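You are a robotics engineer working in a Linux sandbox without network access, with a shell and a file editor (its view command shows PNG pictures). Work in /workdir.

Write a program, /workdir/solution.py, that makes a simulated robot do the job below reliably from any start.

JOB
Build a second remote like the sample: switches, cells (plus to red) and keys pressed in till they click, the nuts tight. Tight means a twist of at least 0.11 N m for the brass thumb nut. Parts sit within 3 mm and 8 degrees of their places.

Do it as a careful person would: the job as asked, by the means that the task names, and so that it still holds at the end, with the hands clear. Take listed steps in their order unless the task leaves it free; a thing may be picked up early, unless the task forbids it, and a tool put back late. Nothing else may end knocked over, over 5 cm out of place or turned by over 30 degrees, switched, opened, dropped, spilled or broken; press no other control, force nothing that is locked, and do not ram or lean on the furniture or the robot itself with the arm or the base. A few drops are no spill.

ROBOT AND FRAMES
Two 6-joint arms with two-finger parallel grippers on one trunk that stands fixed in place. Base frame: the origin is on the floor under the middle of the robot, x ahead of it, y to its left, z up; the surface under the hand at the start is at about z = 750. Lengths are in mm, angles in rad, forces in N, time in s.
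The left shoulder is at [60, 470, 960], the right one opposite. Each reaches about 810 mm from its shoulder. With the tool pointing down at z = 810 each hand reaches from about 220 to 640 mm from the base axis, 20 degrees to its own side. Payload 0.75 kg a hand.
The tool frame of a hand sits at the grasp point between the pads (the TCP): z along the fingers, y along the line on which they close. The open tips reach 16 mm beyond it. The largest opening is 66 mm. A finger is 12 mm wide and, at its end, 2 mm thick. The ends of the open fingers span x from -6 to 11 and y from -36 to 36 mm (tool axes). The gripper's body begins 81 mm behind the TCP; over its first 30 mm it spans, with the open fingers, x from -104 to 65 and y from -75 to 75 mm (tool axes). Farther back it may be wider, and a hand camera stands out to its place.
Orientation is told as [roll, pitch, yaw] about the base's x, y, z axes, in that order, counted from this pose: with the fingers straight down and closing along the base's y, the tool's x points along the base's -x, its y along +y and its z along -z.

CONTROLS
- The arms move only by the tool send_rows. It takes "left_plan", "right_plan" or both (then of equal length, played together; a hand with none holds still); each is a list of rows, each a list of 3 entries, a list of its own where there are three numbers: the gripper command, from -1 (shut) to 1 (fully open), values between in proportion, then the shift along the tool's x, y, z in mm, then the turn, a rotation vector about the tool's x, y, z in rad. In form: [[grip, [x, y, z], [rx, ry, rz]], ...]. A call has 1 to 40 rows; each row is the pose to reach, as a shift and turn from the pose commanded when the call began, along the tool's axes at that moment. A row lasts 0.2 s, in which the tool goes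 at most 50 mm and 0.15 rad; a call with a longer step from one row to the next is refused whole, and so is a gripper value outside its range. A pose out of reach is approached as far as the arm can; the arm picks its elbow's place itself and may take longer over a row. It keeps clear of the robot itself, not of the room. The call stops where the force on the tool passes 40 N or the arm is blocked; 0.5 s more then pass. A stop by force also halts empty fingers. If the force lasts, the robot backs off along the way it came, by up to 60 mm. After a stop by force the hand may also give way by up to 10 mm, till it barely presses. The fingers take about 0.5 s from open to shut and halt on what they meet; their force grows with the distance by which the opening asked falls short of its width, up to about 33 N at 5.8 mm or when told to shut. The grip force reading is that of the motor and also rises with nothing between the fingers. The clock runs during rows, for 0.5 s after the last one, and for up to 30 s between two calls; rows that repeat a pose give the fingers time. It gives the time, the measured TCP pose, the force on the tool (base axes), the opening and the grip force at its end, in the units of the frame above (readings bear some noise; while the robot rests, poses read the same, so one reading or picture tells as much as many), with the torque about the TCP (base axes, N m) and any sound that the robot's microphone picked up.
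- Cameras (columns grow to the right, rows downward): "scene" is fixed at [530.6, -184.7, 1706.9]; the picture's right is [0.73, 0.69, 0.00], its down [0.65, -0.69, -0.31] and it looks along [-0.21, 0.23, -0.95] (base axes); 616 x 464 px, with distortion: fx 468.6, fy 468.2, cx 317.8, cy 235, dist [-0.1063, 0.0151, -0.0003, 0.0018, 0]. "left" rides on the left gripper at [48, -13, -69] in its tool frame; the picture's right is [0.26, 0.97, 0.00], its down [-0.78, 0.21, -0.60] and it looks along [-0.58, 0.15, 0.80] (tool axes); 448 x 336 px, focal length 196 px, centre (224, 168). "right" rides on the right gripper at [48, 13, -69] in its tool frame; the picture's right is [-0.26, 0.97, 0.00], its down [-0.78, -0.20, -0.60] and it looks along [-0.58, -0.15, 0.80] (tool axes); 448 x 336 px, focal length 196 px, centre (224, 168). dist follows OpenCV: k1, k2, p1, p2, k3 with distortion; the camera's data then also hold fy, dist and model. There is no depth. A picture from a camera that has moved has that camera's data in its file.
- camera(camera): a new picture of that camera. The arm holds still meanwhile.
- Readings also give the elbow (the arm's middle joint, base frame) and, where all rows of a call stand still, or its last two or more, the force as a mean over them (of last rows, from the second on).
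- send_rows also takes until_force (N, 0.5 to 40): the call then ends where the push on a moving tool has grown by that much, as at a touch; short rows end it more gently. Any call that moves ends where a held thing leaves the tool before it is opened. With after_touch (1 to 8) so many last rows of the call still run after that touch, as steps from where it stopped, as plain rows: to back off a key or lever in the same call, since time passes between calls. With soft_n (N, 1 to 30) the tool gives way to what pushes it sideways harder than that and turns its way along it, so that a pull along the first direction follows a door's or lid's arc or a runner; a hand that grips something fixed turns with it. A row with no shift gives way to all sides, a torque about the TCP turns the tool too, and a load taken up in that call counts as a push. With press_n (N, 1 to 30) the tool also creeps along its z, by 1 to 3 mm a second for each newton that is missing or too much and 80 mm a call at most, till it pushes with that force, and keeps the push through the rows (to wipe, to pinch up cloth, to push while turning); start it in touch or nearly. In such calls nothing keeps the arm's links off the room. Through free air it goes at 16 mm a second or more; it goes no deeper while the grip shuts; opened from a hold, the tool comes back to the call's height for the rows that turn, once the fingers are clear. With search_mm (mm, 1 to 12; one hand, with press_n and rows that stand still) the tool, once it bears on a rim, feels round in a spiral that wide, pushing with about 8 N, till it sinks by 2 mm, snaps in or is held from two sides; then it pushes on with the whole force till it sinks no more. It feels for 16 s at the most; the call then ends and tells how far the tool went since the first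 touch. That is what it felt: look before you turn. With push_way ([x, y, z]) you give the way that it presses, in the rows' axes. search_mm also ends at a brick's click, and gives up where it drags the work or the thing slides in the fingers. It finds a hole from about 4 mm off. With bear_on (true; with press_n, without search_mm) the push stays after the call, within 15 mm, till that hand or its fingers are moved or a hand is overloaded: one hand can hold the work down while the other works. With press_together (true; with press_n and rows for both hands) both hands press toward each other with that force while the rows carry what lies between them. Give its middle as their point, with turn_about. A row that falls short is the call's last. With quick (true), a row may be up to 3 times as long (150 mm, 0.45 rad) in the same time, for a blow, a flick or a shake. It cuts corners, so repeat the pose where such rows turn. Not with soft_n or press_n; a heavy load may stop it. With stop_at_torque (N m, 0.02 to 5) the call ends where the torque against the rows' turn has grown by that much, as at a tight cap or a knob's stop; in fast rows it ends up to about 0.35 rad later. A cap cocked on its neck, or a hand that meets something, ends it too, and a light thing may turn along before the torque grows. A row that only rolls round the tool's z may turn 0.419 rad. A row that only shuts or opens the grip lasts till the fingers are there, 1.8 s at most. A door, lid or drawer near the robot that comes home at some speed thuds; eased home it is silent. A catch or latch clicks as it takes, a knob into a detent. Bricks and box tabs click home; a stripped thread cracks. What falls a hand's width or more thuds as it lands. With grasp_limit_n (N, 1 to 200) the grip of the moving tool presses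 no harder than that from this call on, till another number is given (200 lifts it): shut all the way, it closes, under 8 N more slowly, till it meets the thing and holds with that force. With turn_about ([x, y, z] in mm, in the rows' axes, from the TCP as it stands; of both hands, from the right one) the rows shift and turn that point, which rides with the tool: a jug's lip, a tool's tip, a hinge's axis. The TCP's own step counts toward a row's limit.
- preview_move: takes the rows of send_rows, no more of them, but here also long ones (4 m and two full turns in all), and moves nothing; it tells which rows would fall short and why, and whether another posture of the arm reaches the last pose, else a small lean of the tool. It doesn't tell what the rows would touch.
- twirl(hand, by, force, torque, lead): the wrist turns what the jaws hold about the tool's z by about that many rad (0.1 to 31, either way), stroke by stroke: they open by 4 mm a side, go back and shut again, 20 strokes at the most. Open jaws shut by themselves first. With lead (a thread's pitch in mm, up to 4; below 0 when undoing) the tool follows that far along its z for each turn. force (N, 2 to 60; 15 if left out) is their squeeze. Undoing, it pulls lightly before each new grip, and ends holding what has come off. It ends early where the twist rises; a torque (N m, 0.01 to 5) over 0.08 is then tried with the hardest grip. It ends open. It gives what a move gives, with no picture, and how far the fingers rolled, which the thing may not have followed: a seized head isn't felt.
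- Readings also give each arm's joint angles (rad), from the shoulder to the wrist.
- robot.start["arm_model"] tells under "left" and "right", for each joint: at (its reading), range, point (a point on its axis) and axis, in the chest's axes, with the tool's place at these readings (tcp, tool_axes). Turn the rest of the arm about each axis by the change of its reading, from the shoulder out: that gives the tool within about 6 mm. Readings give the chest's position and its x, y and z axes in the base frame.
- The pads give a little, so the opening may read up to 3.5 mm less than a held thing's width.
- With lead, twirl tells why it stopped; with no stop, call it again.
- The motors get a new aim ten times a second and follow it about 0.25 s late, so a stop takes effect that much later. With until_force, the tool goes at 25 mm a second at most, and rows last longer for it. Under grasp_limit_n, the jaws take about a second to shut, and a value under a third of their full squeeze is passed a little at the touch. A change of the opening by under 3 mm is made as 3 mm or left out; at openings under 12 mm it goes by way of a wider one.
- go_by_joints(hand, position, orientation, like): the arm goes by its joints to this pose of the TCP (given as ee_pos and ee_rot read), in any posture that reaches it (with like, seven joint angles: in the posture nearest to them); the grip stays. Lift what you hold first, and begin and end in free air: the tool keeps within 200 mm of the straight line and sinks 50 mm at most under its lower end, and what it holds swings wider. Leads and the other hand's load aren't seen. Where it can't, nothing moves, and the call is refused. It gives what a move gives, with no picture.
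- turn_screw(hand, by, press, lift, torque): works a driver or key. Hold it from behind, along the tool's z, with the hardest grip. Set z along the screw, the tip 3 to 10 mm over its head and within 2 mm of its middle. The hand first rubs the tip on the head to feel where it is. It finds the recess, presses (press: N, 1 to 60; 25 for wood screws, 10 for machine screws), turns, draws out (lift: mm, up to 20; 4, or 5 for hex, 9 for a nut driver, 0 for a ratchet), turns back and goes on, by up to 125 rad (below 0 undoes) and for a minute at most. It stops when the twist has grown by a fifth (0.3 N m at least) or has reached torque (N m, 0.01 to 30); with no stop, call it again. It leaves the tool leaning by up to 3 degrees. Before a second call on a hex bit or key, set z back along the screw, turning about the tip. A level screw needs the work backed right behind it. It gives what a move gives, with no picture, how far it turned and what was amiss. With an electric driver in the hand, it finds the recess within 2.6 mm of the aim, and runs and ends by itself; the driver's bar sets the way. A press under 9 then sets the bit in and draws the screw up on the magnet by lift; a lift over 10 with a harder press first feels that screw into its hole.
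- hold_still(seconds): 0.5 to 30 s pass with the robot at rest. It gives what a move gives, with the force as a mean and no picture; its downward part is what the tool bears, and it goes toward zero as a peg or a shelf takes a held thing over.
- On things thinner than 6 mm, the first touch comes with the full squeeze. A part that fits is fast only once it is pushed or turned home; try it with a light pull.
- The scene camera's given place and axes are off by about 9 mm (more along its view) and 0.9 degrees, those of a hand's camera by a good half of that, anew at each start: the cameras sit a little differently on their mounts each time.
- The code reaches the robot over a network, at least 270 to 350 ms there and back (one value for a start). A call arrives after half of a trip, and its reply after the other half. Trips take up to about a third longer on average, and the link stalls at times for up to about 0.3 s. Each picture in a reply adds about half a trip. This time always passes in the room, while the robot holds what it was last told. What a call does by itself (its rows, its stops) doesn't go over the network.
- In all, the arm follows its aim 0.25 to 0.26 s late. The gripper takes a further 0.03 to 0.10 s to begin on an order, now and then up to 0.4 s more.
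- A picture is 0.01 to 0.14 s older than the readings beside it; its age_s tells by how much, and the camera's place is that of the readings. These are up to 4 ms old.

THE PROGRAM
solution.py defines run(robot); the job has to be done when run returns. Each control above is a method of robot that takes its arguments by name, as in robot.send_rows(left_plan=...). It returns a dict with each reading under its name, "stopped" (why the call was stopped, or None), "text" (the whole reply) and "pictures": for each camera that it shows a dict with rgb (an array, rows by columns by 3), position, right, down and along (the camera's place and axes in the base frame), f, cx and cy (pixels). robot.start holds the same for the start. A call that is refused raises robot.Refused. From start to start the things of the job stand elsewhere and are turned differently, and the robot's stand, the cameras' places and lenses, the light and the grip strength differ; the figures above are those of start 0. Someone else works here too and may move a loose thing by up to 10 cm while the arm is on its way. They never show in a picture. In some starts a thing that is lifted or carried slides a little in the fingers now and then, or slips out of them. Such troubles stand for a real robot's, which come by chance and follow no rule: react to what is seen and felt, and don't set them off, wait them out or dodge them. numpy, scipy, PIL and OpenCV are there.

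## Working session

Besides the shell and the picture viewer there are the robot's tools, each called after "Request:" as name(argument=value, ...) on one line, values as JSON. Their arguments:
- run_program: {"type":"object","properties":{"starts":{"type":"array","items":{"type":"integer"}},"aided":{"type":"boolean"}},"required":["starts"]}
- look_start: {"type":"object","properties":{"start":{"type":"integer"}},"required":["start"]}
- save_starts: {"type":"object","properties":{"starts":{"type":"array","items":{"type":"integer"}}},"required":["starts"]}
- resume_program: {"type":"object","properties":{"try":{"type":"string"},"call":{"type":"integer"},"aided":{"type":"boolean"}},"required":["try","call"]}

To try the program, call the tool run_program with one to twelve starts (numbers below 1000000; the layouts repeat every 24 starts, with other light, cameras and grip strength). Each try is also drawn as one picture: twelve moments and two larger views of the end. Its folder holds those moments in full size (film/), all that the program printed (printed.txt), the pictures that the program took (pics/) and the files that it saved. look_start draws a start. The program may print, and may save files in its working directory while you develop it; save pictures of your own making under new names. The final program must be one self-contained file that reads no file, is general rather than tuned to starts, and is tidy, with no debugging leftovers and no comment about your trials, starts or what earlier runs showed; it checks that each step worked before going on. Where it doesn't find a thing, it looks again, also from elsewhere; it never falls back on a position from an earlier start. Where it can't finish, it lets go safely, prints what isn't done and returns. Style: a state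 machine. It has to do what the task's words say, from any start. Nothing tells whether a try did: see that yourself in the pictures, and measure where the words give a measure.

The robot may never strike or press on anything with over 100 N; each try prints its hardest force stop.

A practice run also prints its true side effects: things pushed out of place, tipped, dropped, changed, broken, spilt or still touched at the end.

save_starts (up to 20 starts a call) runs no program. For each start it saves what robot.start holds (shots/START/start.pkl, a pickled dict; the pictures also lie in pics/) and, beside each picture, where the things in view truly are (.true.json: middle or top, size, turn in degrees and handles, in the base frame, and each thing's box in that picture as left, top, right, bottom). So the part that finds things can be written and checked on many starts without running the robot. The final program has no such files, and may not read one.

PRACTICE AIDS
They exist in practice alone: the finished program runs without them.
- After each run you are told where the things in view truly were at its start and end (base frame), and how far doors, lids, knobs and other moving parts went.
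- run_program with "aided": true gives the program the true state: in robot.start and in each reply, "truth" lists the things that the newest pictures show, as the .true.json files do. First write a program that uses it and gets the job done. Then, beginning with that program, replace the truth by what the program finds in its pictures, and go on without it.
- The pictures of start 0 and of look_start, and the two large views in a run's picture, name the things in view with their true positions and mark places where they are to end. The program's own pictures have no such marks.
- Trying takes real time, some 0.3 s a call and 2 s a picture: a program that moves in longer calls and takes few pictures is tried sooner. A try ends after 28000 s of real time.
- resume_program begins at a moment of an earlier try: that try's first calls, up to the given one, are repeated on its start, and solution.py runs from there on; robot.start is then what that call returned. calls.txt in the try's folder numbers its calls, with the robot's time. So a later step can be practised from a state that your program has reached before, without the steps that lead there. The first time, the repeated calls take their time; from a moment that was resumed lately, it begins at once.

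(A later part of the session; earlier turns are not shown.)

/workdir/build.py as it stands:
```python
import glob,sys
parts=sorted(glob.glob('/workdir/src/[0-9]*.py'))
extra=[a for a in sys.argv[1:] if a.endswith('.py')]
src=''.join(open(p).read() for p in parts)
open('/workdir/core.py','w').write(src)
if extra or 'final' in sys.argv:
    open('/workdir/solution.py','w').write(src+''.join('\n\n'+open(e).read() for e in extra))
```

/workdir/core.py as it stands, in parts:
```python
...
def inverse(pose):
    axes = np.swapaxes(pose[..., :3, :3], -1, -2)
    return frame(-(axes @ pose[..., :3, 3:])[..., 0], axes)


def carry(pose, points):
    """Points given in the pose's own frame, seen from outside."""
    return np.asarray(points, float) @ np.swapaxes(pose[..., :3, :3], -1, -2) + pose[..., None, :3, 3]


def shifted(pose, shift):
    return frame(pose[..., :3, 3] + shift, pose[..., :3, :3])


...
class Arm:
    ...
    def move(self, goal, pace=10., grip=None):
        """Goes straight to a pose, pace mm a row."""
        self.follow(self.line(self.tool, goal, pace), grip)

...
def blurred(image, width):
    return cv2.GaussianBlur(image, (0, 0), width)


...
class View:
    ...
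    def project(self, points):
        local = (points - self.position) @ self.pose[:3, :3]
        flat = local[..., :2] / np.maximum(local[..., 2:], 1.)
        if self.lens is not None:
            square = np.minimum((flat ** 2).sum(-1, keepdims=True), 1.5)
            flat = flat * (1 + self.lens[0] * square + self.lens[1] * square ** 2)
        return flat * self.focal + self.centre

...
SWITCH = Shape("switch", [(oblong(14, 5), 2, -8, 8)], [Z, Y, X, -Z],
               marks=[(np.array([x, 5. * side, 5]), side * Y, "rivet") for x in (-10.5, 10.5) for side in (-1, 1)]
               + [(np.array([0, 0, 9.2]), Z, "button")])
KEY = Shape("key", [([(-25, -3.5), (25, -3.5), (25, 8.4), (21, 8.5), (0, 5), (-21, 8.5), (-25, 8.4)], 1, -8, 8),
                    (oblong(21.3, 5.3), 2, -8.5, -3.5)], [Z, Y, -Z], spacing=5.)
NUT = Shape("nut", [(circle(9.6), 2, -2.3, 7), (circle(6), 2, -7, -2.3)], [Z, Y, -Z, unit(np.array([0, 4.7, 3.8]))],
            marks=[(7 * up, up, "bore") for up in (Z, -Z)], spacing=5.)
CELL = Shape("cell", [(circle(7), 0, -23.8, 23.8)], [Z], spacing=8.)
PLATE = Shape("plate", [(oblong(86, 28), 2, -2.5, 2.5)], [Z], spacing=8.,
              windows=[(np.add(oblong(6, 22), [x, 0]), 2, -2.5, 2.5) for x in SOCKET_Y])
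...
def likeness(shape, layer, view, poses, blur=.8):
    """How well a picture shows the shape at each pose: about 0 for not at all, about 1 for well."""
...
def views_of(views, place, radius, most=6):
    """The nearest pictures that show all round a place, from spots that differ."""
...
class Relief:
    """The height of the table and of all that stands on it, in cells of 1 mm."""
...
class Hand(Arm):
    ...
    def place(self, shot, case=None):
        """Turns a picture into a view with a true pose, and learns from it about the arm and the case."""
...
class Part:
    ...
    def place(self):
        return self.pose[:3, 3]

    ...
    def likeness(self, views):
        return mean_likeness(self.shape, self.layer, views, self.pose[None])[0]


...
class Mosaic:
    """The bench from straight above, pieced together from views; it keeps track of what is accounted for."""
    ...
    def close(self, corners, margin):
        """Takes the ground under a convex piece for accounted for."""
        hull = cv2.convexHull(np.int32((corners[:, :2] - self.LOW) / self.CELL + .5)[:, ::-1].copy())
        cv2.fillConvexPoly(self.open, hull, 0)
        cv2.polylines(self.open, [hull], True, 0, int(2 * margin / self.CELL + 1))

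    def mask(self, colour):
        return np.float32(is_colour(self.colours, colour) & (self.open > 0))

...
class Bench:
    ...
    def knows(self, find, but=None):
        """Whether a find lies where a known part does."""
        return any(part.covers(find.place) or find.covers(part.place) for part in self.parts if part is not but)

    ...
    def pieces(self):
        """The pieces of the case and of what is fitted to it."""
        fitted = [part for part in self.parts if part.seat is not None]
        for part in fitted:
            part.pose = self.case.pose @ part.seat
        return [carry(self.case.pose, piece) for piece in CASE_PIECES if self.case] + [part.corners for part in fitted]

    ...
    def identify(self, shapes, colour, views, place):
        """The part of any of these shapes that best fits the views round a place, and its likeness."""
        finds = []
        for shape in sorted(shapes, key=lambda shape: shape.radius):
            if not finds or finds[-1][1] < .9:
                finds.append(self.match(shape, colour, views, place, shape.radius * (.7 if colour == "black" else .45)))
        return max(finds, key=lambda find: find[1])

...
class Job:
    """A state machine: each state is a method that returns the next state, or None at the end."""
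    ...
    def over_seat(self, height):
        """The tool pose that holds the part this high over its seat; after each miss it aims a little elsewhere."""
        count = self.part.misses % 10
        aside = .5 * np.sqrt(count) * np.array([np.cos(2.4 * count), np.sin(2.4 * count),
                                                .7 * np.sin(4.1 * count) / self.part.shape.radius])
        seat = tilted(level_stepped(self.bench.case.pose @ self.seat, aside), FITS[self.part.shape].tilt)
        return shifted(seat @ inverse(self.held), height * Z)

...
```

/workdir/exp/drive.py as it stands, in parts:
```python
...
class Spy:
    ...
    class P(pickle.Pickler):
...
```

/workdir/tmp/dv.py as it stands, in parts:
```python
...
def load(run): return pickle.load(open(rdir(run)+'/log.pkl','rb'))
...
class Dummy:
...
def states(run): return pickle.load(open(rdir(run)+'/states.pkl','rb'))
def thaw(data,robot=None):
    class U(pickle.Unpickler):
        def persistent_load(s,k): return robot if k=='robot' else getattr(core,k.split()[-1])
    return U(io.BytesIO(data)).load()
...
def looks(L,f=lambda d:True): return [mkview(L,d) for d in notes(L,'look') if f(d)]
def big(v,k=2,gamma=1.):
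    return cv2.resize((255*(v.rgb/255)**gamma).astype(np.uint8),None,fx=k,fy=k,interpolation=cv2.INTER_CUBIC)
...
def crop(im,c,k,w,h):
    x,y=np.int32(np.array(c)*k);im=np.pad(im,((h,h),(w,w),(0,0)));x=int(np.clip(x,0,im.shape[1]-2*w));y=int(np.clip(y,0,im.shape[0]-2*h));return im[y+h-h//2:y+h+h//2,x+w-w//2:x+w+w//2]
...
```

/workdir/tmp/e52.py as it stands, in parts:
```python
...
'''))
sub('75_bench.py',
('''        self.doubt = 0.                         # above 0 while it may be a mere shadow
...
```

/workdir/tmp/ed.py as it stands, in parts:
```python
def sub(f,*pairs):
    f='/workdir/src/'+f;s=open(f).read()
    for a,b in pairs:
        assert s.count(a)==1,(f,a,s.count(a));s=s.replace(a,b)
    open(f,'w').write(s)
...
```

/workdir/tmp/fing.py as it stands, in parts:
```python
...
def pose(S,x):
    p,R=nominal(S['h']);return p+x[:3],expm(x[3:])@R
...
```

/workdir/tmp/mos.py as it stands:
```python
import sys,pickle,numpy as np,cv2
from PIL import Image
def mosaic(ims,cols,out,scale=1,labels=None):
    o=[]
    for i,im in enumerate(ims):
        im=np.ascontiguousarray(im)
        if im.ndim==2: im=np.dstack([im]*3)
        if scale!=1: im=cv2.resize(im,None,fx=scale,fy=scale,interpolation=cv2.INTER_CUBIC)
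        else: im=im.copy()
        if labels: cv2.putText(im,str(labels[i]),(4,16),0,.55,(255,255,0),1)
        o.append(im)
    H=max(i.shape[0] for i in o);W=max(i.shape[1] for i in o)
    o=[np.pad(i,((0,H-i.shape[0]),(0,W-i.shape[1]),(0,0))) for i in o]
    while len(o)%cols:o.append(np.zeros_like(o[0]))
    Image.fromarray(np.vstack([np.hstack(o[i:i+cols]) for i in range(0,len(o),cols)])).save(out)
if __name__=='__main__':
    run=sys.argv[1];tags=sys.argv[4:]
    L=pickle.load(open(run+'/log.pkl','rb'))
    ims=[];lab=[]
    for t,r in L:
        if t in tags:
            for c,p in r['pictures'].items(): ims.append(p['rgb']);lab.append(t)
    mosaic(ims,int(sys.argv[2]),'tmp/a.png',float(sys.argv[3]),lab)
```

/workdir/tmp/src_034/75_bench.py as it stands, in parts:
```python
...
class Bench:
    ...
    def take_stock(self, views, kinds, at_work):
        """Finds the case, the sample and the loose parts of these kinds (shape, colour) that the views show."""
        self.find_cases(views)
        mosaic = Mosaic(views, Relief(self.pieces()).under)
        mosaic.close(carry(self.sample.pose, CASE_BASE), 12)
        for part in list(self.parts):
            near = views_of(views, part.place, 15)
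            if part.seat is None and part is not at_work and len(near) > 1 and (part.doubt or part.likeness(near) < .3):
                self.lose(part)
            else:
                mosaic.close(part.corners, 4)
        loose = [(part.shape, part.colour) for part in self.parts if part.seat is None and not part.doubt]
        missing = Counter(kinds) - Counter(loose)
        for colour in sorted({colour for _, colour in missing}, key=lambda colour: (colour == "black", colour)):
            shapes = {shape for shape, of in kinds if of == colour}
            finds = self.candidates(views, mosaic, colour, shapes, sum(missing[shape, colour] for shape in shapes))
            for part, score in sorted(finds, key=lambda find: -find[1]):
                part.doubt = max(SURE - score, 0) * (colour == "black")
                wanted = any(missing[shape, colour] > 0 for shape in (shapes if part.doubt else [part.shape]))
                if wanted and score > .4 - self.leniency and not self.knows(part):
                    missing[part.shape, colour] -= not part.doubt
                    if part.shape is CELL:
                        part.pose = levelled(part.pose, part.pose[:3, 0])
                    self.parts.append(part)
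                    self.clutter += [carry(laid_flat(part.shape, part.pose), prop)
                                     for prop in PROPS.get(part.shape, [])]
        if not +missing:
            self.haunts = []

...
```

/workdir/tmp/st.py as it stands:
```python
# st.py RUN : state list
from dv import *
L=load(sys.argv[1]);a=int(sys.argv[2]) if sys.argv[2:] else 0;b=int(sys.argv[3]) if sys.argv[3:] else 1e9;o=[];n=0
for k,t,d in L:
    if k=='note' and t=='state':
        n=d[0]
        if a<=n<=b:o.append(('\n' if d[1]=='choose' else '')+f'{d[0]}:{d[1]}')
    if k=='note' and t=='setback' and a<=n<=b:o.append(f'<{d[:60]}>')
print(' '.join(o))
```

```bash
cd /workdir && cat tmp/n9.py; cat exp/cfg_n.py; ls runs | tail -30; cat src/70_plan.py
```

```text
from dv import *
ims=[]
for r,tp in (('1205',(367,24,778)),('2410',(459,219,778))):
    name='037_start'+r; S=states(name); L=load(name)
    i=[k for k,s in enumerate(S) if s[1]=='survey'][-1]; j=thaw(S[i][2],Dummy(L)); a,b=S[i][0],S[i+1][0]
    V=looks(L,lambda d:a<=d['n']<=b and d['tag']=='survey')
    O={'1205':np.array([434-60,-120+220,759]),'2410':np.array([534-60,-120+220,759])}[r]; P=np.array(tp)-O
    print(name,len(V),'true',P,[(p.shape.name,p.place.round(),p.seat is not None) for p in j.bench.parts])
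    cand=Bench.candidates
    def logged(s,*a):
        for p,sc in cand(s,*a):
            print('  cand',p.shape.name,p.place.round(1),p.pose[:3,2],round(sc,2),s.knows(p)); yield p,sc
    Bench.candidates=logged
    j.bench.take_stock(V,j.wanted(),None); Bench.candidates=cand
    print([(p.shape.name,p.place.round(),p.seat is not None) for p in j.bench.parts])
    for v in views_of(V,P,15)[:4]: ims.append(crop(big(v,4),v.project(P[None])[0],4,400,400))
mosaic(ims,4,'a.png')
RESUME = None
def STOP(job, state, n): return job.setbacks > 9 or n > 200
_choose = Job.choose
def choose(s):
    if not hasattr(s, 'stage'):
        s.stage = 0
        s.bench.clutter += [p.corners for p in s.bench.parts if p.shape in (SWITCH, KEY, CELL) and not p.doubt]
        s.bench.parts = [p for p in s.bench.parts if p.shape not in (SWITCH, KEY, CELL)]
        s.todo = [t for t in s.todo if t[0] in (PLATE, NUT)]
    if s.stage == 1 and len(s.todo) == 1: return None
    return _choose(s)
Job.choose = choose
_insert = Job.insert
def insert(s):
    if s.part.shape is NUT and s.stage == 0:
        s.stage = 1
        a = np.random.default_rng().uniform(0, 6.28); off = 8 * np.array([np.cos(a), np.sin(a), 0])
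        s.hand.move(shifted(s.over_seat(13), off), 3); print('dropping toward', off)
        return s.release
    return _insert(s)
Job.insert = insert
030_start1205
030_start1206
030_start1209
030_start1212
030_start1219
031_start1203
032_start1203
033_start1203
034_start2400
034_start2401
034_start2403
034_start2407
034_start2410
034_start2416
034_start2417
034_start2421
035_start2408
035_start2411
035_start2413
035_start2414
035_start2415
035_start2418
035_start2420
035_start2422
037_start1021
037_start1205
037_start2401
037_start2410
037_start2422
037_start307


# ---------------------------------------------------------------------------- planning grips

class Grips:
    """The ways to hold a shape: tool poses in its frame, in families that go round a closing axis.

    Each way is (closing axis, width, middle of the faces, their half sizes, cost), and each depth is
    (how far the tips go beyond that middle, as a share of the half size, cost). The likes are the
    turns that leave the shape looking the same.
    """
    ANGLES = np.arange(72) * np.pi / 36

    def __init__(self, axis, order, ways, depths=((.2, 0.), (-.15, .15), (-.45, .6)), play=9.):
        self.play = play                        # how much wider than the part the fingers open, given room
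        self.likes = frame(axes=spin(np.outer(np.arange(order) * 2 * np.pi / order, axis)))
        tools, widths, costs = [], [], []
        for (closing, width, middle, half, cost), (depth, extra) in itertools.product(ways, depths):
            first = np.roll(np.abs(closing), 1)
            along = np.outer(np.cos(self.ANGLES), first) + np.outer(np.sin(self.ANGLES), np.cross(closing, first))
            axes = np.stack([np.cross(closing, along), np.tile(closing, (72, 1)), along], -1)
            tips = middle + depth * along / np.abs(along / half).max(1, keepdims=True)
            tools.append(frame(tips - axes @ TIP, axes))
            widths += [width] * 72
            costs += [cost + extra] * 72
        self.tools, self.widths, self.costs = np.concatenate(tools), np.array(widths, float), np.array(costs)

    def rate(self, hands, relief, poses, play, margin, lean_cost):
        """For each hand, pose and grip: its cost, and the like in which it is cheapest."""
        turned = poses[:, None] @ self.likes
        down = -turned[:, :, 2, :3] @ self.tools[:, :3, 2].T
        level = np.abs(turned[:, :, 2, :3] @ self.tools[:, :3, 1].T)
        pose, like, grip = np.nonzero((down > .62) & (level < .75))
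        costs = np.full((len(hands),) + down.shape, np.inf, np.float32)
        for first in range(0, len(pose), 4000):
            index = pose[first:first + 4000], like[first:first + 4000], grip[first:first + 4000]
            tools = turned[index[:2]] @ self.tools[index[2]]
            room = relief.room(tools, np.minimum(self.widths[index[2]] + play, WIDEST), margin)
            cost = np.where(room > 0, lean_cost * (1 - down[index]) + level[index], np.inf)
            for number, hand in enumerate(hands):
                costs[(number,) + index] = cost + hand.strain(tools)
        return costs.min(2), costs.argmin(2)


GRIPS = {
    SWITCH: Grips(Z, 2, [(Y, 10, (0, 0, 0), (14, 5, 8), 0.), (X, 28, (0, 0, 0), (14, 5, 8), .25)]
                  + [(side * Z, 16, (9.5, 0, 0), (3, 5, 8), 2.5) for side in (-1, 1)]),
    KEY: Grips(Z, 2, [(Y, 16, (0, 0, 1), (25, 8, 4.5), 0.), (X, 50, (0, 0, 2.5), (25, 8, 6), .25)]
               + [(side * Z, 15, (0, 0, -1.2), (5, 5, 8), 1.5) for side in (-1, 1)]),
    NUT: Grips(Z, 24, [(Y, 19.5, (0, 0, 2.5), (6, 10, 4.5), 0.)]
               + [(side * Z, 14, (0, 0, 0), (5, 5, 7), 2.5) for side in (-1, 1)]),
    CELL: Grips(X, 12, [(Y, 14, (0, 0, 0), (6, 7, 7), 0.)]
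                + [(side * X, 50, (0, 0, 0), (6, 7, 7), 4.) for side in (-1, 1)], ((.4, 0.), (.25, .3)), 5.),
    PLATE: Grips(Z, 1, [(side * Y, 56, (x, 0, -1.5), (6, 28, 5), abs(x) / 70)
                        for side in (-1, 1) for x in (-75, -52, -16, 0, 16, 52, 75)], ((.2, 0.), (-.3, .3))),
}
POST_GRIPS = Grips(Z, 24, [(Y, 12, (0, 0, 0), (6, 6, 4), 0.)])
TIGHT_PLAY = 4.5
STEEPEST_FIT = .89                              # the cosine of the tool's greatest lean at a seat


def rest_poses(shape, relief):
    """Poses at free spots of the board in which a part may be put down, to be taken anew."""
    spots = box(np.arange(-80, 81, 10), np.arange(-390, 391, 10), [0])
    offsets, radius = (box([0], (-64, -22, 22, 64), [0]), 32) if shape is PLATE else ([0 * X], int(shape.radius))
    free = [(relief.gaps(spots[:, None] + offsets, radius + margin) > -.5).all(1) for margin in (6, 14, 24)]
    liking = np.where(free[0], np.sum(free, 0) - np.abs(spots[:, :2]) @ [.002, .001], 0)
    chosen = []
    while liking.max() > 0 and len(chosen) < 12:
        chosen.append(spots[liking.argmax()])
        liking[np.linalg.norm(spots - chosen[-1], axis=1) < 55] = 0
    turns = spin(np.arange(16)[:, None] * np.pi / 8 * Z)
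    axes = {NUT: turns[:1], PLATE: turns[4:5], CELL: turns}.get(shape, turns[:8])
    if shape in (SWITCH, KEY, NUT):
        axes = np.concatenate([axes, turns @ shape.rests[1]])
    return dropped(shape, frame(np.reshape(chosen, (-1, 1, 3)), axes).reshape(-1, 4, 4))


class Plan:
    """The next move of a part: which hand takes it how, and in which pose it lets go of it.

    The seat is the number of the seat that this move reaches, or None if the part is put down on the way.
    """

    def __init__(self, hand, grip, width, play, goal, seat):
        self.hand, self.grip, self.width, self.play = hand, grip, width, play
        self.goal, self.seat = goal, seat


def plan_move(shape, pose, seats, hands, relief):
    """The first move of the cheapest way to bring a part to one of the seats, or None if there is no way."""
    grips = GRIPS[shape]
    wide, wide_like = grips.rate(hands, relief, pose[None], grips.play, 2, 2.)
    tight, tight_like = grips.rate(hands, relief, pose[None], TIGHT_PLAY, 1, 2.)
    taking = np.minimum(wide, tight + .8)[:, 0] + grips.costs
    fitting, seat_like = grips.rate(hands, relief, seats, TIGHT_PLAY, 0, 12.)
    fitting[..., np.abs(grips.tools[:, 2, 2]) < STEEPEST_FIT] = np.inf
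    onward = seating = fitting.min(1)
    if (taking + seating).min() > 1.6 and len(rests := rest_poses(shape, relief)):
        resting, rest_like = grips.rate(hands, relief, rests, grips.play, 3, 2.)
        families = resting.reshape(len(hands), len(rests), -1, 72)
        drops = np.arange(-4, 5) if shape in (SWITCH, KEY, NUT) else np.zeros(1, int)
        putting = np.array([np.roll(families, -drop, -1).reshape(resting.shape) + .04 * drop ** 2 for drop in drops])
        for _ in range(3):
            worth = (resting + grips.costs + onward[:, None]).min((0, 2))
            staging = putting.min(0) + worth[:, None] + 1.2
            onward = np.minimum(seating, staging.min(1))
    total = taking + onward
    if not np.isfinite(total.min()):
        return None
    hand, grip = np.unravel_index(total.argmin(), total.shape)
    is_wide = wide[hand, 0, grip] <= tight[hand, 0, grip] + .8
    held = grips.likes[(wide_like if is_wide else tight_like)[hand, 0, grip]] @ grips.tools[grip]
    seat = fitting[hand, :, grip].argmin() if onward[hand, grip] == seating[hand, grip] else None
    if seat is not None:
        goal = seats[seat] @ grips.likes[seat_like[hand, seat, grip]] @ grips.tools[grip] @ inverse(held)
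    else:
        rest = staging[hand, :, grip].argmin()
        near = grip - grip % 72 + (grip + drops[putting[:, hand, rest, grip].argmin()]) % 72
        tool = rests[rest] @ grips.likes[rest_like[hand, rest, near]] @ grips.tools[near]
        goal = dropped(shape, tool @ inverse(held))
    return Plan(hands[hand], held, grips.widths[grip], grips.play if is_wide else TIGHT_PLAY, goal, seat)


def plan_rest(shape, held, hand, opening, relief):
    """The pose in which to put down a part that lies like this in the hand, or None if there is no room."""
    poses = (rest_poses(shape, relief)[:, None] @ GRIPS[shape].likes).reshape(-1, 4, 4)
    tools = poses @ inverse(held)
    poses, tools = poses[tools[:, 2, 2] < -.6], tools[tools[:, 2, 2] < -.6]
    cost = (hand.strain(tools) + 2 * tools[:, 2, 2] + .3 * np.minimum(hand.effort(tools), 9)
            + np.maximum(-relief.room(tools, opening, 3), 0))
    return poses[cost.argmin()] if np.isfinite(cost.min(initial=np.inf)) else None


def plan_drag(grips, handles, case, goal, hands, relief):
    """How to draw the case to a goal by one of its handles: the hand, its pose on the case and the grip's width."""
    costs, likes = grips.rate(hands, relief, case @ handles, grips.play, 1, 6.)
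    held = handles[:, None] @ grips.likes[likes] @ grips.tools
    costs = costs + grips.costs + [hand.strain(goal @ tools) for hand, tools in zip(hands, held)]
    if not np.isfinite(costs.min()):
        raise Setback("no hand can draw the case along")
    hand, handle, grip = np.unravel_index(costs.argmin(), costs.shape)
    return hands[hand], held[hand, handle, grip], grips.widths[grip]


def squeezed(found, planned):
    """How a part lies in the fingers once they have shut: centred on them and square to them."""
    held = frame(found[:3, 3], spin(spin_of(found[:3, :3] @ planned[:3, :3].T)[1] * Y) @ planned[:3, :3])
    held[1, 3] = planned[1, 3]
    return held


def nearest_like(shape, pose):
    likes = GRIPS[shape].likes
    return likes[(likes[:, :3, :3] * pose[:3, :3]).sum((1, 2)).argmax()]
```

```bash
cd /workdir && python3 build.py && cd tmp && cat > n10.py <<'E'
from dv import *
ims=[]
for r,tp in (('1205',(367,24,778)),('2410',(459,219,778))):
    name='037_start'+r; S=states(name); L=load(name)
    i=[k for k,s in enumerate(S) if s[1]=='survey'][-1]; j=thaw(S[i][2],Dummy(L)); a,b=S[i][0],S[i+1][0]
    V=looks(L,lambda d:a<=d['n']<=b and d['tag']=='survey')
    O={'1205':np.array([434-60,-120+220,759]),'2410':np.array([534-60,-120+220,759])}[r]; P=np.array(tp)-O
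    B=j.bench
    print(name,len(V),'true',P,'local',carry(inverse(B.case.pose),[P]).round(1), len(views_of(V,P,15)))
    m=Mosaic(V,Relief(B.pieces()).under)
    idx=((P[:2]-m.LOW)/2).astype(int)
    sl=np.s_[idx[0]-30:idx[0]+30,idx[1]-30:idx[1]+30]
    ev=m.mask('brass')
    for p in B.parts: m.close(p.corners,4)
    ev2=m.mask('brass')
    print(blurred(ev,3)[sl].max(),blurred(ev2,3)[sl].max(), m.points[idx[0],idx[1]])
    up=lambda x: cv2.resize(np.uint8(np.clip(x,0,1)*255),(400,400),interpolation=0)
    ims+= [up(m.colours[sl]*.8), up(np.dstack([ev[sl],ev2[sl],m.open[sl]*.5]))]
    near=views_of(V,P,15)
    p,sc=B.identify({NUT},'brass',near,P+[0,0,5]); print(p.place.round(1),p.pose[:3,2].round(2),sc, B.knows(p))
    for v in near[:2]: ims.append(crop(big(v,4),v.project(P[None])[0],4,400,400))
mosaic(ims,4,'a.png')
E
python3 n10.py
```

```text
037_start1205 7 true [ -7 -76  19] local [[-15.1 -75.6  19. ]] 5
0.7005594 0.052944485 [ -8.  -76.   23.2]
[ -0.1 -68.3  38.7] [-0.87  0.39 -0.3 ] 1.0516723328462654 False
037_start2410 7 true [-15 119  19] local [[-17.9  74.4  19. ]] 5
0.68975866 0.0 [-16.   118.    19.95]
[ -0.5 112.1  42.6] [ 0.7  -0.12  0.7 ] 0.6835161220432273 False
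```

View /workdir/tmp/a.png

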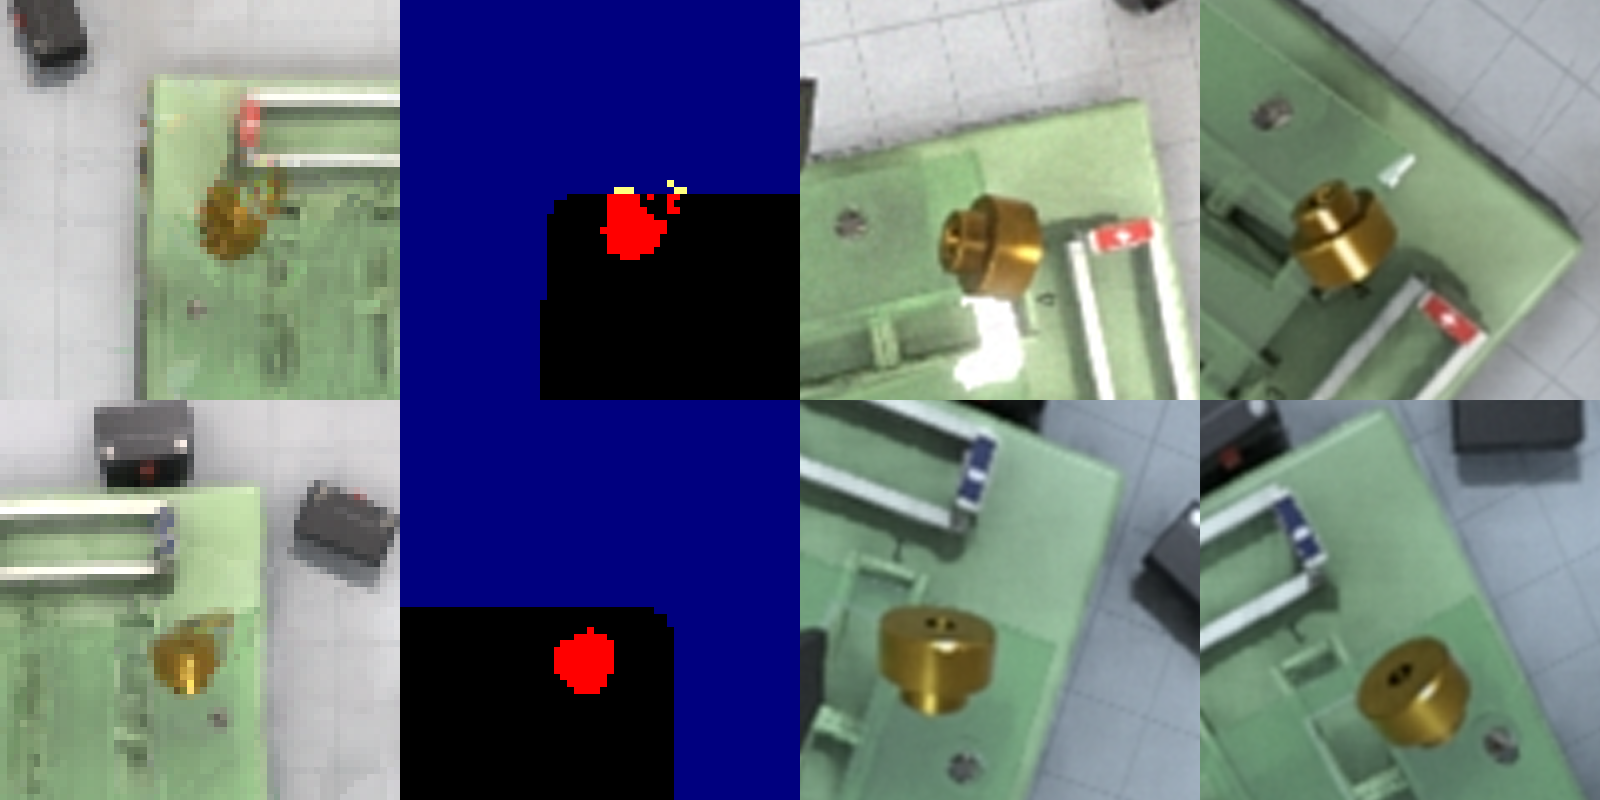

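```bash
cd /workdir/tmp && cat > e1.py <<'E'
from ed import *
sub('75_bench.py',("""            else:
                mosaic.close(part.corners, 4)
""","""            elif part.seat is None or part.shape is not PLATE:      # things may come to lie on the fitted plate
                mosaic.close(part.corners, 4)
"""))
E
cat ed.py; python3 e1.py; cd .. && python3 build.py && cd tmp && python3 n9.py; for r in 1021 2401 2422 307; do echo $r; python3 st.py 037_start$r | tail -32 | cut -c1-160; done
```

```text
def sub(f,*pairs):
    f='/workdir/src/'+f;s=open(f).read()
    for a,b in pairs:
        assert s.count(a)==1,(f,a,s.count(a));s=s.replace(a,b)
    open(f,'w').write(s)
def between(f,a,b,new):
    f='/workdir/src/'+f;s=open(f).read();assert s.count(a)==1,(a,s.count(a));i=s.index(a);j=s.index(b,i) if b else len(s)
    open(f,'w').write(s[:i]+new+s[j:])
037_start1205 7 true [ -7 -76  19] [('nut', array([ -86., -376.,    7.]), False), ('nut', array([ 24., -78.,  53.]), False), ('plate', array([25., -1., 31.]), True)]
  cand nut [ -1.8 -68.4  38.1] [0.68 0.45 0.57] 1.1 False
[('nut', array([ -86., -376.,    7.]), False), ('plate', array([25., -1., 31.]), True), ('nut', array([ -2., -68.,  38.]), False)]
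037_start2410 7 true [-15 119  19] [('nut', array([ 19., 122.,  53.]), False), ('nut', array([  50., -434.,   -2.]), False), ('plate', array([20., 46., 31.]), True)]
  cand nut [  2.4 112.7  40.8] [-0.88 -0.23  0.42] 0.97 False
[('nut', array([  50., -434.,   -2.]), False), ('plate', array([21., 46., 31.]), True), ('nut', array([  2., 113.,  41.]), False)]
1021
0:set_up 22:survey 
85:choose 85:inspect 89:take 100:bring 102:aim 107:insert 109:release 112:confirm 112:check_plate 116:record 
116:choose 117:inspect 121:take 129:put_down 137:inspect 141:take 148:put_down 156:inspect 160:take 169:bring 172:aim 175:insert 176:release 179:grip_nut <grip_
203:choose 203:inspect 207:take 215:put_down 223:inspect 227:take 234:bring 237:aim 240:insert 242:release 245:grip_nut 249:turn_nut 255:swing_back 259:grip_nut
499:choose
2401
0:set_up 22:survey 
83:choose 85:inspect 89:take 97:bring 99:aim 103:insert 105:release 108:confirm 108:check_plate 112:record 
112:choose 112:inspect 116:take 125:bring 127:aim 130:insert 131:release 134:grip_nut <grip_nut: the fingers missed the part> 142:recover 144:survey 
161:choose 162:inspect 166:take 172:put_down 179:inspect 183:take 191:put_down 198:inspect 202:take 208:bring 210:aim 214:insert 217:aim 221:insert <insert: the
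544:choose
2422
0:set_up 22:survey 
85:choose 87:inspect 93:take 101:bring 103:aim 110:insert 112:release 115:confirm 115:check_plate 119:record 
119:choose 119:draw_case_near 
133:choose 134:inspect 138:take 146:bring 148:aim <aim: the nut has slid too far in the fingers> 150:recover 152:set_aside 152:put_down 159:inspect 163:take 170
211:choose 212:inspect 216:take 222:put_down 229:inspect 233:take 240:bring 242:aim 245:insert 247:release 250:grip_nut 259:turn_nut 265:swing_back 269:grip_nut
402:choose
307
0:set_up 21:survey 
86:choose 88:inspect 92:take 99:put_down 107:inspect 
111:choose 111:inspect 115:take 124:bring 126:aim 132:insert 134:release 137:confirm 137:check_plate 141:record 
141:choose 141:inspect 145:take 152:bring 154:aim 157:insert 158:release 161:grip_nut <grip_nut: the fingers missed the part> 168:recover 170:survey 
186:choose 188:inspect 192:take 199:bring 201:aim 205:insert 207:release 210:grip_nut 217:turn_nut 223:swing_back 227:grip_nut 238:turn_nut 244:swing_back 248:g
460:choose
```

```bash
cd /workdir && cat > exp/cfg_n2.py <<'E'
RESUME = None
def STOP(job, state, n): return job.setbacks > 9 or n > 200
_choose = Job.choose
def choose(s):
    if not hasattr(s, 'stage'):
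        s.stage = 0
        s.bench.clutter += [p.corners for p in s.bench.parts if p.shape in (SWITCH, KEY, CELL) and not p.doubt]
        s.bench.parts = [p for p in s.bench.parts if p.shape not in (SWITCH, KEY, CELL)]
        s.todo = [t for t in s.todo if t[0] in (PLATE, NUT)]
    if s.stage == 1 and len(s.todo) == 1: return None
    if s.stage == 1: print('loose nuts', [(p.place.round(), p.setbacks) for p in s.bench.parts if p.shape is NUT and p.seat is None])
    return _choose(s)
Job.choose = choose
_insert = Job.insert
def insert(s):
    if s.part.shape is NUT and s.stage == 0:
        s.stage = 1
        for p in s.bench.parts:
            if p.shape is NUT and p is not s.part: p.setbacks = 40
        a = np.random.default_rng().uniform(0, 6.28); off = 8 * np.array([np.cos(a), np.sin(a), 0])
        s.hand.move(shifted(s.over_seat(13), off), 3); print('dropping toward', off)
        return s.release
    return _insert(s)
Job.insert = insert
E
python3 build.py exp/drive.py exp/cfg_n2.py && python3 -c "import solution"
```

```text
(no output)
```

Request:
run_program(starts=[1205,2410,1021,307,2422,1204])

```text
start 1205: the program ran to its end; ended at 932 s after 477 calls; force stops 0; side effects: none; picture: runs/038_start1205/film.png
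truly, at the start (base frame, mm): clear key plate middle [434.0, -120.0, 770.0], turned -90.0 degrees; key switch middle [420.0, 288.0, 764.0], turned 9.0 degrees; key switch middle [477.0, 195.0, 764.0], turned 9.0 degrees; key switch middle [274.0, 339.0, 764.0], turned 95.0 degrees; key switch middle [268.0, 63.0, 764.0], turned -179.0 degrees; key switch middle [309.0, -24.0, 764.0], turned 107.0 degrees; key switch middle [273.0, 228.0, 764.0], turned 152.0 degrees; key switch middle [354.0, 275.0, 764.0], turned 168.0 degrees; key switch middle [284.0, 178.0, 764.0], turned 134.0 degrees; orange cell middle [439.0, -265.0, 766.0], turned -90.0 degrees; orange cell middle [391.0, -265.0, 766.0], turned -90.0 degrees; brass thumb nut middle [491.0, -65.0, 757.0], turned 39.0 degrees; brass thumb nut middle [288.0, -276.0, 766.0], turned 151.0 degrees; blue rocker key middle [329.0, -306.0, 768.0], turned -163.0 degrees; red rocker key middle [279.0, -138.0, 768.0], turned -154.0 degrees; green rocker key middle [282.0, -188.0, 768.0], turned -80.0 degrees
truly, at the end (base frame, mm): clear key plate middle [399.0, 100.0, 790.0], turned -91.0 degrees; key switch middle [421.0, 288.0, 764.0], turned 10.0 degrees; key switch middle [477.0, 195.0, 764.0], turned 9.0 degrees; key switch middle [275.0, 339.0, 764.0], turned 80.0 degrees; key switch middle [309.0, -24.0, 764.0], turned 104.0 degrees; key switch middle [274.0, 228.0, 764.0], turned 152.0 degrees; key switch middle [354.0, 275.0, 764.0], turned 167.0 degrees; key switch middle [285.0, 178.0, 764.0], turned 133.0 degrees; orange cell middle [439.0, -265.0, 766.0], turned -90.0 degrees; orange cell middle [391.0, -265.0, 766.0], turned -90.0 degrees; brass thumb nut middle [398.0, 24.0, 800.0], turned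 -96.0 degrees; brass thumb nut middle [288.0, -276.0, 766.0], turned 151.0 degrees; blue rocker key middle [329.0, -306.0, 768.0], turned -163.0 degrees; red rocker key middle [279.0, -138.0, 768.0], turned -154.0 degrees; green rocker key middle [282.0, -188.0, 768.0], turned -80.0 degrees; black rocker key middle [358.0, -67.0, 768.0], turned -123.0 degrees
[112] check_plate: the plate does not lie on its posts
dropping toward [-2.42 -7.62  0.  ]
[183] grip_nut: the fingers missed the part
loose nuts [(array([ -86., -376.,    7.]), 40), (array([   8., -130.,    7.]), 0)]

start 2410: the program ran to its end; ended at 898 s after 470 calls; force stops 0; side effects: none; picture: runs/038_start2410/film.png
truly, at the start (base frame, mm): clear key plate middle [534.0, -120.0, 770.0], turned -90.0 degrees; key switch middle [370.0, 380.0, 764.0], turned -160.0 degrees; key switch middle [492.0, 301.0, 764.0], turned -97.0 degrees; key switch middle [577.0, 132.0, 764.0], turned 21.0 degrees; key switch middle [409.0, 200.0, 764.0], turned -178.0 degrees; key switch middle [374.0, 98.0, 764.0], turned 179.0 degrees; key switch middle [351.0, 348.0, 755.0], turned -176.0 degrees; key switch middle [370.0, 256.0, 764.0], turned -176.0 degrees; key switch middle [433.0, 261.0, 764.0], turned -17.0 degrees; orange cell middle [539.0, -265.0, 766.0], turned -90.0 degrees; orange cell middle [491.0, -265.0, 766.0], turned -90.0 degrees; brass thumb nut middle [376.0, -247.0, 766.0], turned -96.0 degrees; brass thumb nut middle [524.0, -334.0, 757.0], turned -102.0 degrees; blue rocker key middle [420.0, -311.0, 768.0], turned -147.0 degrees; red rocker key middle [436.0, -36.0, 768.0], turned -90.0 degrees; green rocker key middle [374.0, 1.0, 768.0], turned -36.0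 degrees
truly, at the end (base frame, mm): clear key plate middle [489.0, 148.0, 790.0], turned -91.0 degrees; key switch middle [370.0, 380.0, 764.0], turned -160.0 degrees; key switch middle [577.0, 132.0, 764.0], turned 21.0 degrees; key switch middle [409.0, 200.0, 764.0], turned 180.0 degrees; key switch middle [374.0, 98.0, 764.0], turned 178.0 degrees; key switch middle [351.0, 348.0, 755.0], turned -176.0 degrees; key switch middle [370.0, 256.0, 764.0], turned -176.0 degrees; key switch middle [433.0, 261.0, 764.0], turned -16.0 degrees; orange cell middle [539.0, -265.0, 766.0], turned -90.0 degrees; orange cell middle [491.0, -265.0, 766.0], turned -90.0 degrees; brass thumb nut middle [490.0, 225.0, 800.0], turned 59.0 degrees; brass thumb nut middle [524.0, -334.0, 757.0], turned -102.0 degrees; blue rocker key middle [420.0, -311.0, 768.0], turned -147.0 degrees; red rocker key middle [436.0, -36.0, 768.0], turned -90.0 degrees; green rocker key middle [374.0, 1.0, 768.0], turned -36.0 degrees; black rocker key middle [602.0, 61.0, 758.0], turned 37.0 degrees
[110] check_plate: the plate does not lie on its posts
dropping toward [-7.98 -0.56  0.  ]
[206] grip_nut: the fingers missed the part
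loose nuts [(array([  50., -434.,   -2.]), 40), (array([-34., -27.,  18.]), 0)]

start 1021: the program ran to its end; ended at 997 s after 528 calls; force stops 0; side effects: none; picture: runs/038_start1021/film.png
truly, at the start (base frame, mm): clear key plate middle [434.0, -70.0, 770.0], turned -90.0 degrees; key switch middle [483.0, 307.0, 763.0], turned 0.0 degrees; key switch middle [276.0, 133.0, 764.0], turned -179.0 degrees; key switch middle [428.0, 325.0, 764.0], turned -73.0 degrees; key switch middle [276.0, 388.0, 764.0], turned -163.0 degrees; key switch middle [291.0, 426.0, 764.0], turned 82.0 degrees; key switch middle [491.0, 213.0, 760.0], turned 0.0 degrees; key switch middle [300.0, 331.0, 764.0], turned -12.0 degrees; key switch middle [498.0, 99.0, 755.0], turned -100.0 degrees; orange cell middle [439.0, -215.0, 766.0], turned -90.0 degrees; orange cell middle [391.0, -215.0, 766.0], turned -90.0 degrees; brass thumb nut middle [474.0, -282.0, 757.0], turned -178.0 degrees; brass thumb nut middle [499.0, -20.0, 760.0], turned 90.0 degrees; blue rocker key middle [315.0, -265.0, 768.0], turned -87.0 degrees; red rocker key middle [499.0, 173.0, 758.0], turned -59.0 degrees; green rocker key middle [336.0, -130.0, 768.0], turned -90.0 degrees
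truly, at the end (base frame, mm): clear key plate middle [400.0, 149.0, 790.0], turned -92.0 degrees; key switch middle [486.0, 307.0, 761.0], turned 0.0 degrees; key switch middle [276.0, 133.0, 764.0], turned -179.0 degrees; key switch middle [428.0, 325.0, 764.0], turned -74.0 degrees; key switch middle [276.0, 388.0, 764.0], turned -163.0 degrees; key switch middle [291.0, 426.0, 764.0], turned 82.0 degrees; key switch middle [493.0, 213.0, 760.0], turned 0.0 degrees; key switch middle [300.0, 331.0, 764.0], turned -12.0 degrees; key switch middle [498.0, 99.0, 755.0], turned -100.0 degrees; orange cell middle [439.0, -215.0, 766.0], turned -90.0 degrees; orange cell middle [391.0, -215.0, 766.0], turned -90.0 degrees; brass thumb nut middle [474.0, -282.0, 757.0], turned -178.0 degrees; brass thumb nut middle [398.0, 73.0, 800.0], turned 36.0 degrees; blue rocker key middle [315.0, -265.0, 768.0], turned -87.0 degrees; red rocker key middle [499.0, 173.0, 758.0], turned -59.0 degrees; green rocker key middle [336.0, -130.0, 768.0], turned -90.0 degrees
dropping toward [-2.74  7.52  0.  ]
[184] grip_nut: the fingers missed the part
loose nuts [(array([ 101., -432.,   -2.]), 40), (array([ 15., -51.,  39.]), 0)]

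start 307: the program ran to its end; ended at 907 s after 447 calls; force stops 0; side effects: none; picture: runs/038_start307/film.png
truly, at the start (base frame, mm): clear key plate middle [434.0, -170.0, 770.0], turned -90.0 degrees; key switch middle [288.0, -61.0, 764.0], turned -169.0 degrees; key switch middle [487.0, 277.0, 761.0], turned 0.0 degrees; key switch middle [294.0, 95.0, 764.0], turned -141.0 degrees; key switch middle [450.0, 168.0, 764.0], turned 51.0 degrees; key switch middle [278.0, 191.0, 764.0], turned 52.0 degrees; key switch middle [346.0, 176.0, 764.0], turned 9.0 degrees; key switch middle [287.0, 7.0, 764.0], turned -105.0 degrees; key switch middle [273.0, 330.0, 764.0], turned 175.0 degrees; orange cell middle [439.0, -315.0, 766.0], turned -90.0 degrees; orange cell middle [391.0, -315.0, 766.0], turned -90.0 degrees; brass thumb nut middle [262.0, -375.0, 760.0], turned -46.0 degrees; brass thumb nut middle [375.0, -382.0, 757.0], turned 178.0 degrees; blue rocker key middle [373.0, -196.0, 768.0], turned 1.0 degrees; red rocker key middle [275.0, -285.0, 768.0], turned -36.0 degrees; green rocker key middle [271.0, -175.0, 768.0], turned 16.0 degrees
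truly, at the end (base frame, mm): clear key plate middle [399.0, 50.0, 790.0], turned -91.0 degrees; key switch middle [288.0, -61.0, 764.0], turned -170.0 degrees; key switch middle [489.0, 277.0, 760.0], turned 0.0 degrees; key switch middle [294.0, 95.0, 764.0], turned -142.0 degrees; key switch middle [450.0, 168.0, 764.0], turned 52.0 degrees; key switch middle [278.0, 191.0, 764.0], turned 53.0 degrees; key switch middle [347.0, 176.0, 764.0], turned 10.0 degrees; key switch middle [287.0, 7.0, 764.0], turned -106.0 degrees; key switch middle [273.0, 330.0, 764.0], turned 175.0 degrees; orange cell middle [439.0, -315.0, 766.0], turned -90.0 degrees; orange cell middle [391.0, -315.0, 766.0], turned -90.0 degrees; brass thumb nut middle [398.0, -28.0, 800.0], turned 112.0 degrees; blue rocker key middle [373.0, -196.0, 768.0], turned 1.0 degrees; red rocker key middle [275.0, -285.0, 768.0], turned -36.0 degrees; green rocker key middle [271.0, -175.0, 768.0], turned 16.0 degrees; black rocker key middle [342.0, -250.0, 768.0], turned 93.0 degrees
dropping toward [-6.81  4.19  0.  ]
[185] grip_nut: the fingers missed the part
loose nuts [(array([   2., -432.,   -2.]), 40), (array([  4., -61.,  40.]), 0)]

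start 2422: the program ran to its end; ended at 912 s after 471 calls; force stops 0; side effects: none; picture: runs/038_start2422/film.png
truly, at the start (base frame, mm): clear key plate middle [484.0, -170.0, 770.0], turned -90.0 degrees; key switch middle [350.0, 145.0, 764.0], turned -121.0 degrees; key switch middle [333.0, -23.0, 764.0], turned 82.0 degrees; key switch middle [327.0, 100.0, 764.0], turned 134.0 degrees; key switch middle [555.0, 206.0, 755.0], turned 176.0 degrees; key switch middle [454.0, 219.0, 764.0], turned 87.0 degrees; key switch middle [331.0, 52.0, 764.0], turned -172.0 degrees; key switch middle [303.0, 250.0, 759.0], turned 177.0 degrees; key switch middle [522.0, 277.0, 764.0], turned -22.0 degrees; orange cell middle [489.0, -315.0, 766.0], turned -90.0 degrees; orange cell middle [441.0, -315.0, 766.0], turned -90.0 degrees; brass thumb nut middle [526.0, -389.0, 760.0], turned 10.0 degrees; brass thumb nut middle [483.0, -382.0, 757.0], turned 47.0 degrees; blue rocker key middle [322.0, -248.0, 768.0], turned 37.0 degrees; red rocker key middle [372.0, -280.0, 768.0], turned -171.0 degrees; green rocker key middle [391.0, -215.0, 768.0], turned 152.0 degrees
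truly, at the end (base frame, mm): clear key plate middle [435.0, 47.0, 790.0], turned -92.0 degrees; key switch middle [350.0, 145.0, 764.0], turned -125.0 degrees; key switch middle [332.0, -23.0, 764.0], turned 84.0 degrees; key switch middle [327.0, 100.0, 764.0], turned -172.0 degrees; key switch middle [555.0, 206.0, 755.0], turned 176.0 degrees; key switch middle [454.0, 219.0, 764.0], turned 90.0 degrees; key switch middle [331.0, 52.0, 764.0], turned -173.0 degrees; key switch middle [303.0, 250.0, 759.0], turned 177.0 degrees; key switch middle [522.0, 277.0, 764.0], turned -22.0 degrees; orange cell middle [489.0, -315.0, 766.0], turned -90.0 degrees; orange cell middle [441.0, -315.0, 766.0], turned -90.0 degrees; brass thumb nut middle [479.0, -428.0, 760.0], turned 19.0 degrees; brass thumb nut middle [437.0, 124.0, 800.0], turned -62.0 degrees; blue rocker key middle [322.0, -248.0, 768.0], turned 37.0 degrees; red rocker key middle [372.0, -280.0, 768.0], turned -172.0 degrees; green rocker key middle [391.0, -215.0, 768.0], turned 152.0 degrees
[153] aim: the nut has slid too far in the fingers
dropping toward [-7.93  1.09  0.  ]
[194] grip_nut: the fingers missed the part
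loose nuts [(array([ 104., -440.,    1.]), 40), (array([-11., -72.,  39.]), 0)]

start 1204: the program ran to its end; ended at 765 s after 395 calls; force stops 0; side effects: none; picture: runs/038_start1204/film.png
truly, at the start (base frame, mm): clear key plate middle [484.0, -170.0, 770.0], turned -90.0 degrees; key switch middle [356.0, 160.0, 764.0], turned 173.0 degrees; key switch middle [545.0, 115.0, 755.0], turned 156.0 degrees; key switch middle [406.0, 176.0, 764.0], turned -107.0 degrees; key switch middle [494.0, 212.0, 764.0], turned 76.0 degrees; key switch middle [347.0, -103.0, 764.0], turned -6.0 degrees; key switch middle [342.0, 20.0, 764.0], turned 37.0 degrees; key switch middle [355.0, 279.0, 764.0], turned 26.0 degrees; key switch middle [330.0, 67.0, 764.0], turned -2.0 degrees; orange cell middle [489.0, -315.0, 766.0], turned -90.0 degrees; orange cell middle [441.0, -315.0, 766.0], turned -90.0 degrees; brass thumb nut middle [325.0, -63.0, 766.0], turned 93.0 degrees; brass thumb nut middle [379.0, -186.0, 766.0], turned -177.0 degrees; blue rocker key middle [326.0, -330.0, 768.0], turned 159.0 degrees; red rocker key middle [552.0, 69.0, 758.0], turned 13.0 degrees; green rocker key middle [328.0, -246.0, 768.0], turned 124.0 degrees
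truly, at the end (base frame, mm): clear key plate middle [448.0, 46.0, 790.0], turned -93.0 degrees; key switch middle [356.0, 160.0, 764.0], turned 172.0 degrees; key switch middle [545.0, 115.0, 755.0], turned 156.0 degrees; key switch middle [406.0, 176.0, 764.0], turned -106.0 degrees; key switch middle [494.0, 212.0, 764.0], turned 75.0 degrees; key switch middle [347.0, -103.0, 764.0], turned -6.0 degrees; key switch middle [342.0, 20.0, 764.0], turned 37.0 degrees; key switch middle [355.0, 279.0, 764.0], turned 26.0 degrees; key switch middle [331.0, 67.0, 764.0], turned -2.0 degrees; orange cell middle [489.0, -315.0, 766.0], turned -90.0 degrees; orange cell middle [441.0, -315.0, 766.0], turned -90.0 degrees; brass thumb nut middle [445.0, -31.0, 800.0], turned 29.0 degrees; brass thumb nut middle [379.0, -186.0, 766.0], turned -177.0 degrees; blue rocker key middle [326.0, -330.0, 768.0], turned 159.0 degrees; red rocker key middle [552.0, 69.0, 758.0], turned 13.0 degrees; green rocker key middle [328.0, -246.0, 768.0], turned 124.0 degrees
dropping toward [-6.68 -4.41  0.  ]
[150] grip_nut: the fingers missed the part
loose nuts [(array([ -45., -236.,    7.]), 40), (array([  8., -83.,  43.]), 0)]
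```

```bash
cd /workdir/tmp && for r in 1205 2410; do python3 st.py 038_start$r | head -4 | cut -c1-420; done; cat > n11.py <<'E'
from dv import *
ims=[]
for r in ('1205','2410'):
    name='038_start'+r; S=states(name); L=load(name)
    for i in [k for k,s in enumerate(S) if s[1]=='check_plate']:
        j=thaw(S[i][2],Dummy(L)); a,b=S[i][0],S[i+1][0]
        V=looks(L,lambda d:a<=d['n']<=b)
        j2=thaw(S[i+1][2],Dummy(L))
        p=j.part; p.pose=j2.bench.case.pose@j.seat
        print(name,a,len(V),[round(p.likeness([v]),2) for v in V])
        for v in V[:2]: ims.append(cv2.resize(np.uint8(np.clip(v.rgb if v.rgb.max()>2 else v.rgb*255,0,255)),None,fx=1,fy=1))
mosaic(ims,4,'a.png')
E
python3 n11.py
```

```text
0:set_up 22:survey 
84:choose 85:inspect 89:take 98:bring 100:aim 103:insert 105:release 108:confirm 108:check_plate <check_plate: the plate does not lie on its posts> 112:recover 112:inspect 120:take 131:bring 133:aim 139:insert 141:release 144:confirm 144:check_plate 148:record 
148:choose 149:inspect 153:take 161:bring 163:aim 171:insert 172:release 175:grip_nut <grip_nut: the fingers missed the part> 183:recover 185:survey 
199:choose 199:inspect 203:take 211:put_down 218:inspect 222:take 228:put_down 235:inspect 239:take 247:bring 249:aim 252:insert 254:release 257:grip_nut 262:turn_nut 268:swing_back 272:grip_nut 278:turn_nut 284:swing_back 288:grip_nut 293:turn_nut 299:swing_back 303:grip_nut 311:turn_nut 317:swing_back 321:grip_nut 328:turn_nut 358:swing_back 362:grip_nut 366:turn_nut 418:swing_back 422:grip_nut 427:turn_nut 465:tig
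0:set_up 22:survey 
82:choose 84:inspect 88:take 95:bring 97:aim 101:insert 103:release 106:confirm 106:check_plate <check_plate: the plate does not lie on its posts> 110:recover 110:inspect 118:take 126:bring 128:aim 135:insert 137:release 140:confirm 140:check_plate 144:record 
144:choose 144:draw_case_near 
156:choose 157:inspect 161:take 168:put_down 176:inspect 180:take 189:bring 191:aim 196:insert 197:release 200:grip_nut <grip_nut: the fingers missed the part> 206:recover 208:survey 
038_start1205 108 2 [np.float64(0.3), np.float64(0.17)]
038_start1205 144 2 [np.float64(0.36), np.float64(0.45)]
038_start2410 106 2 [np.float64(0.18), np.float64(0.18)]
038_start2410 140 2 [np.float64(0.36), np.float64(0.62)]
```

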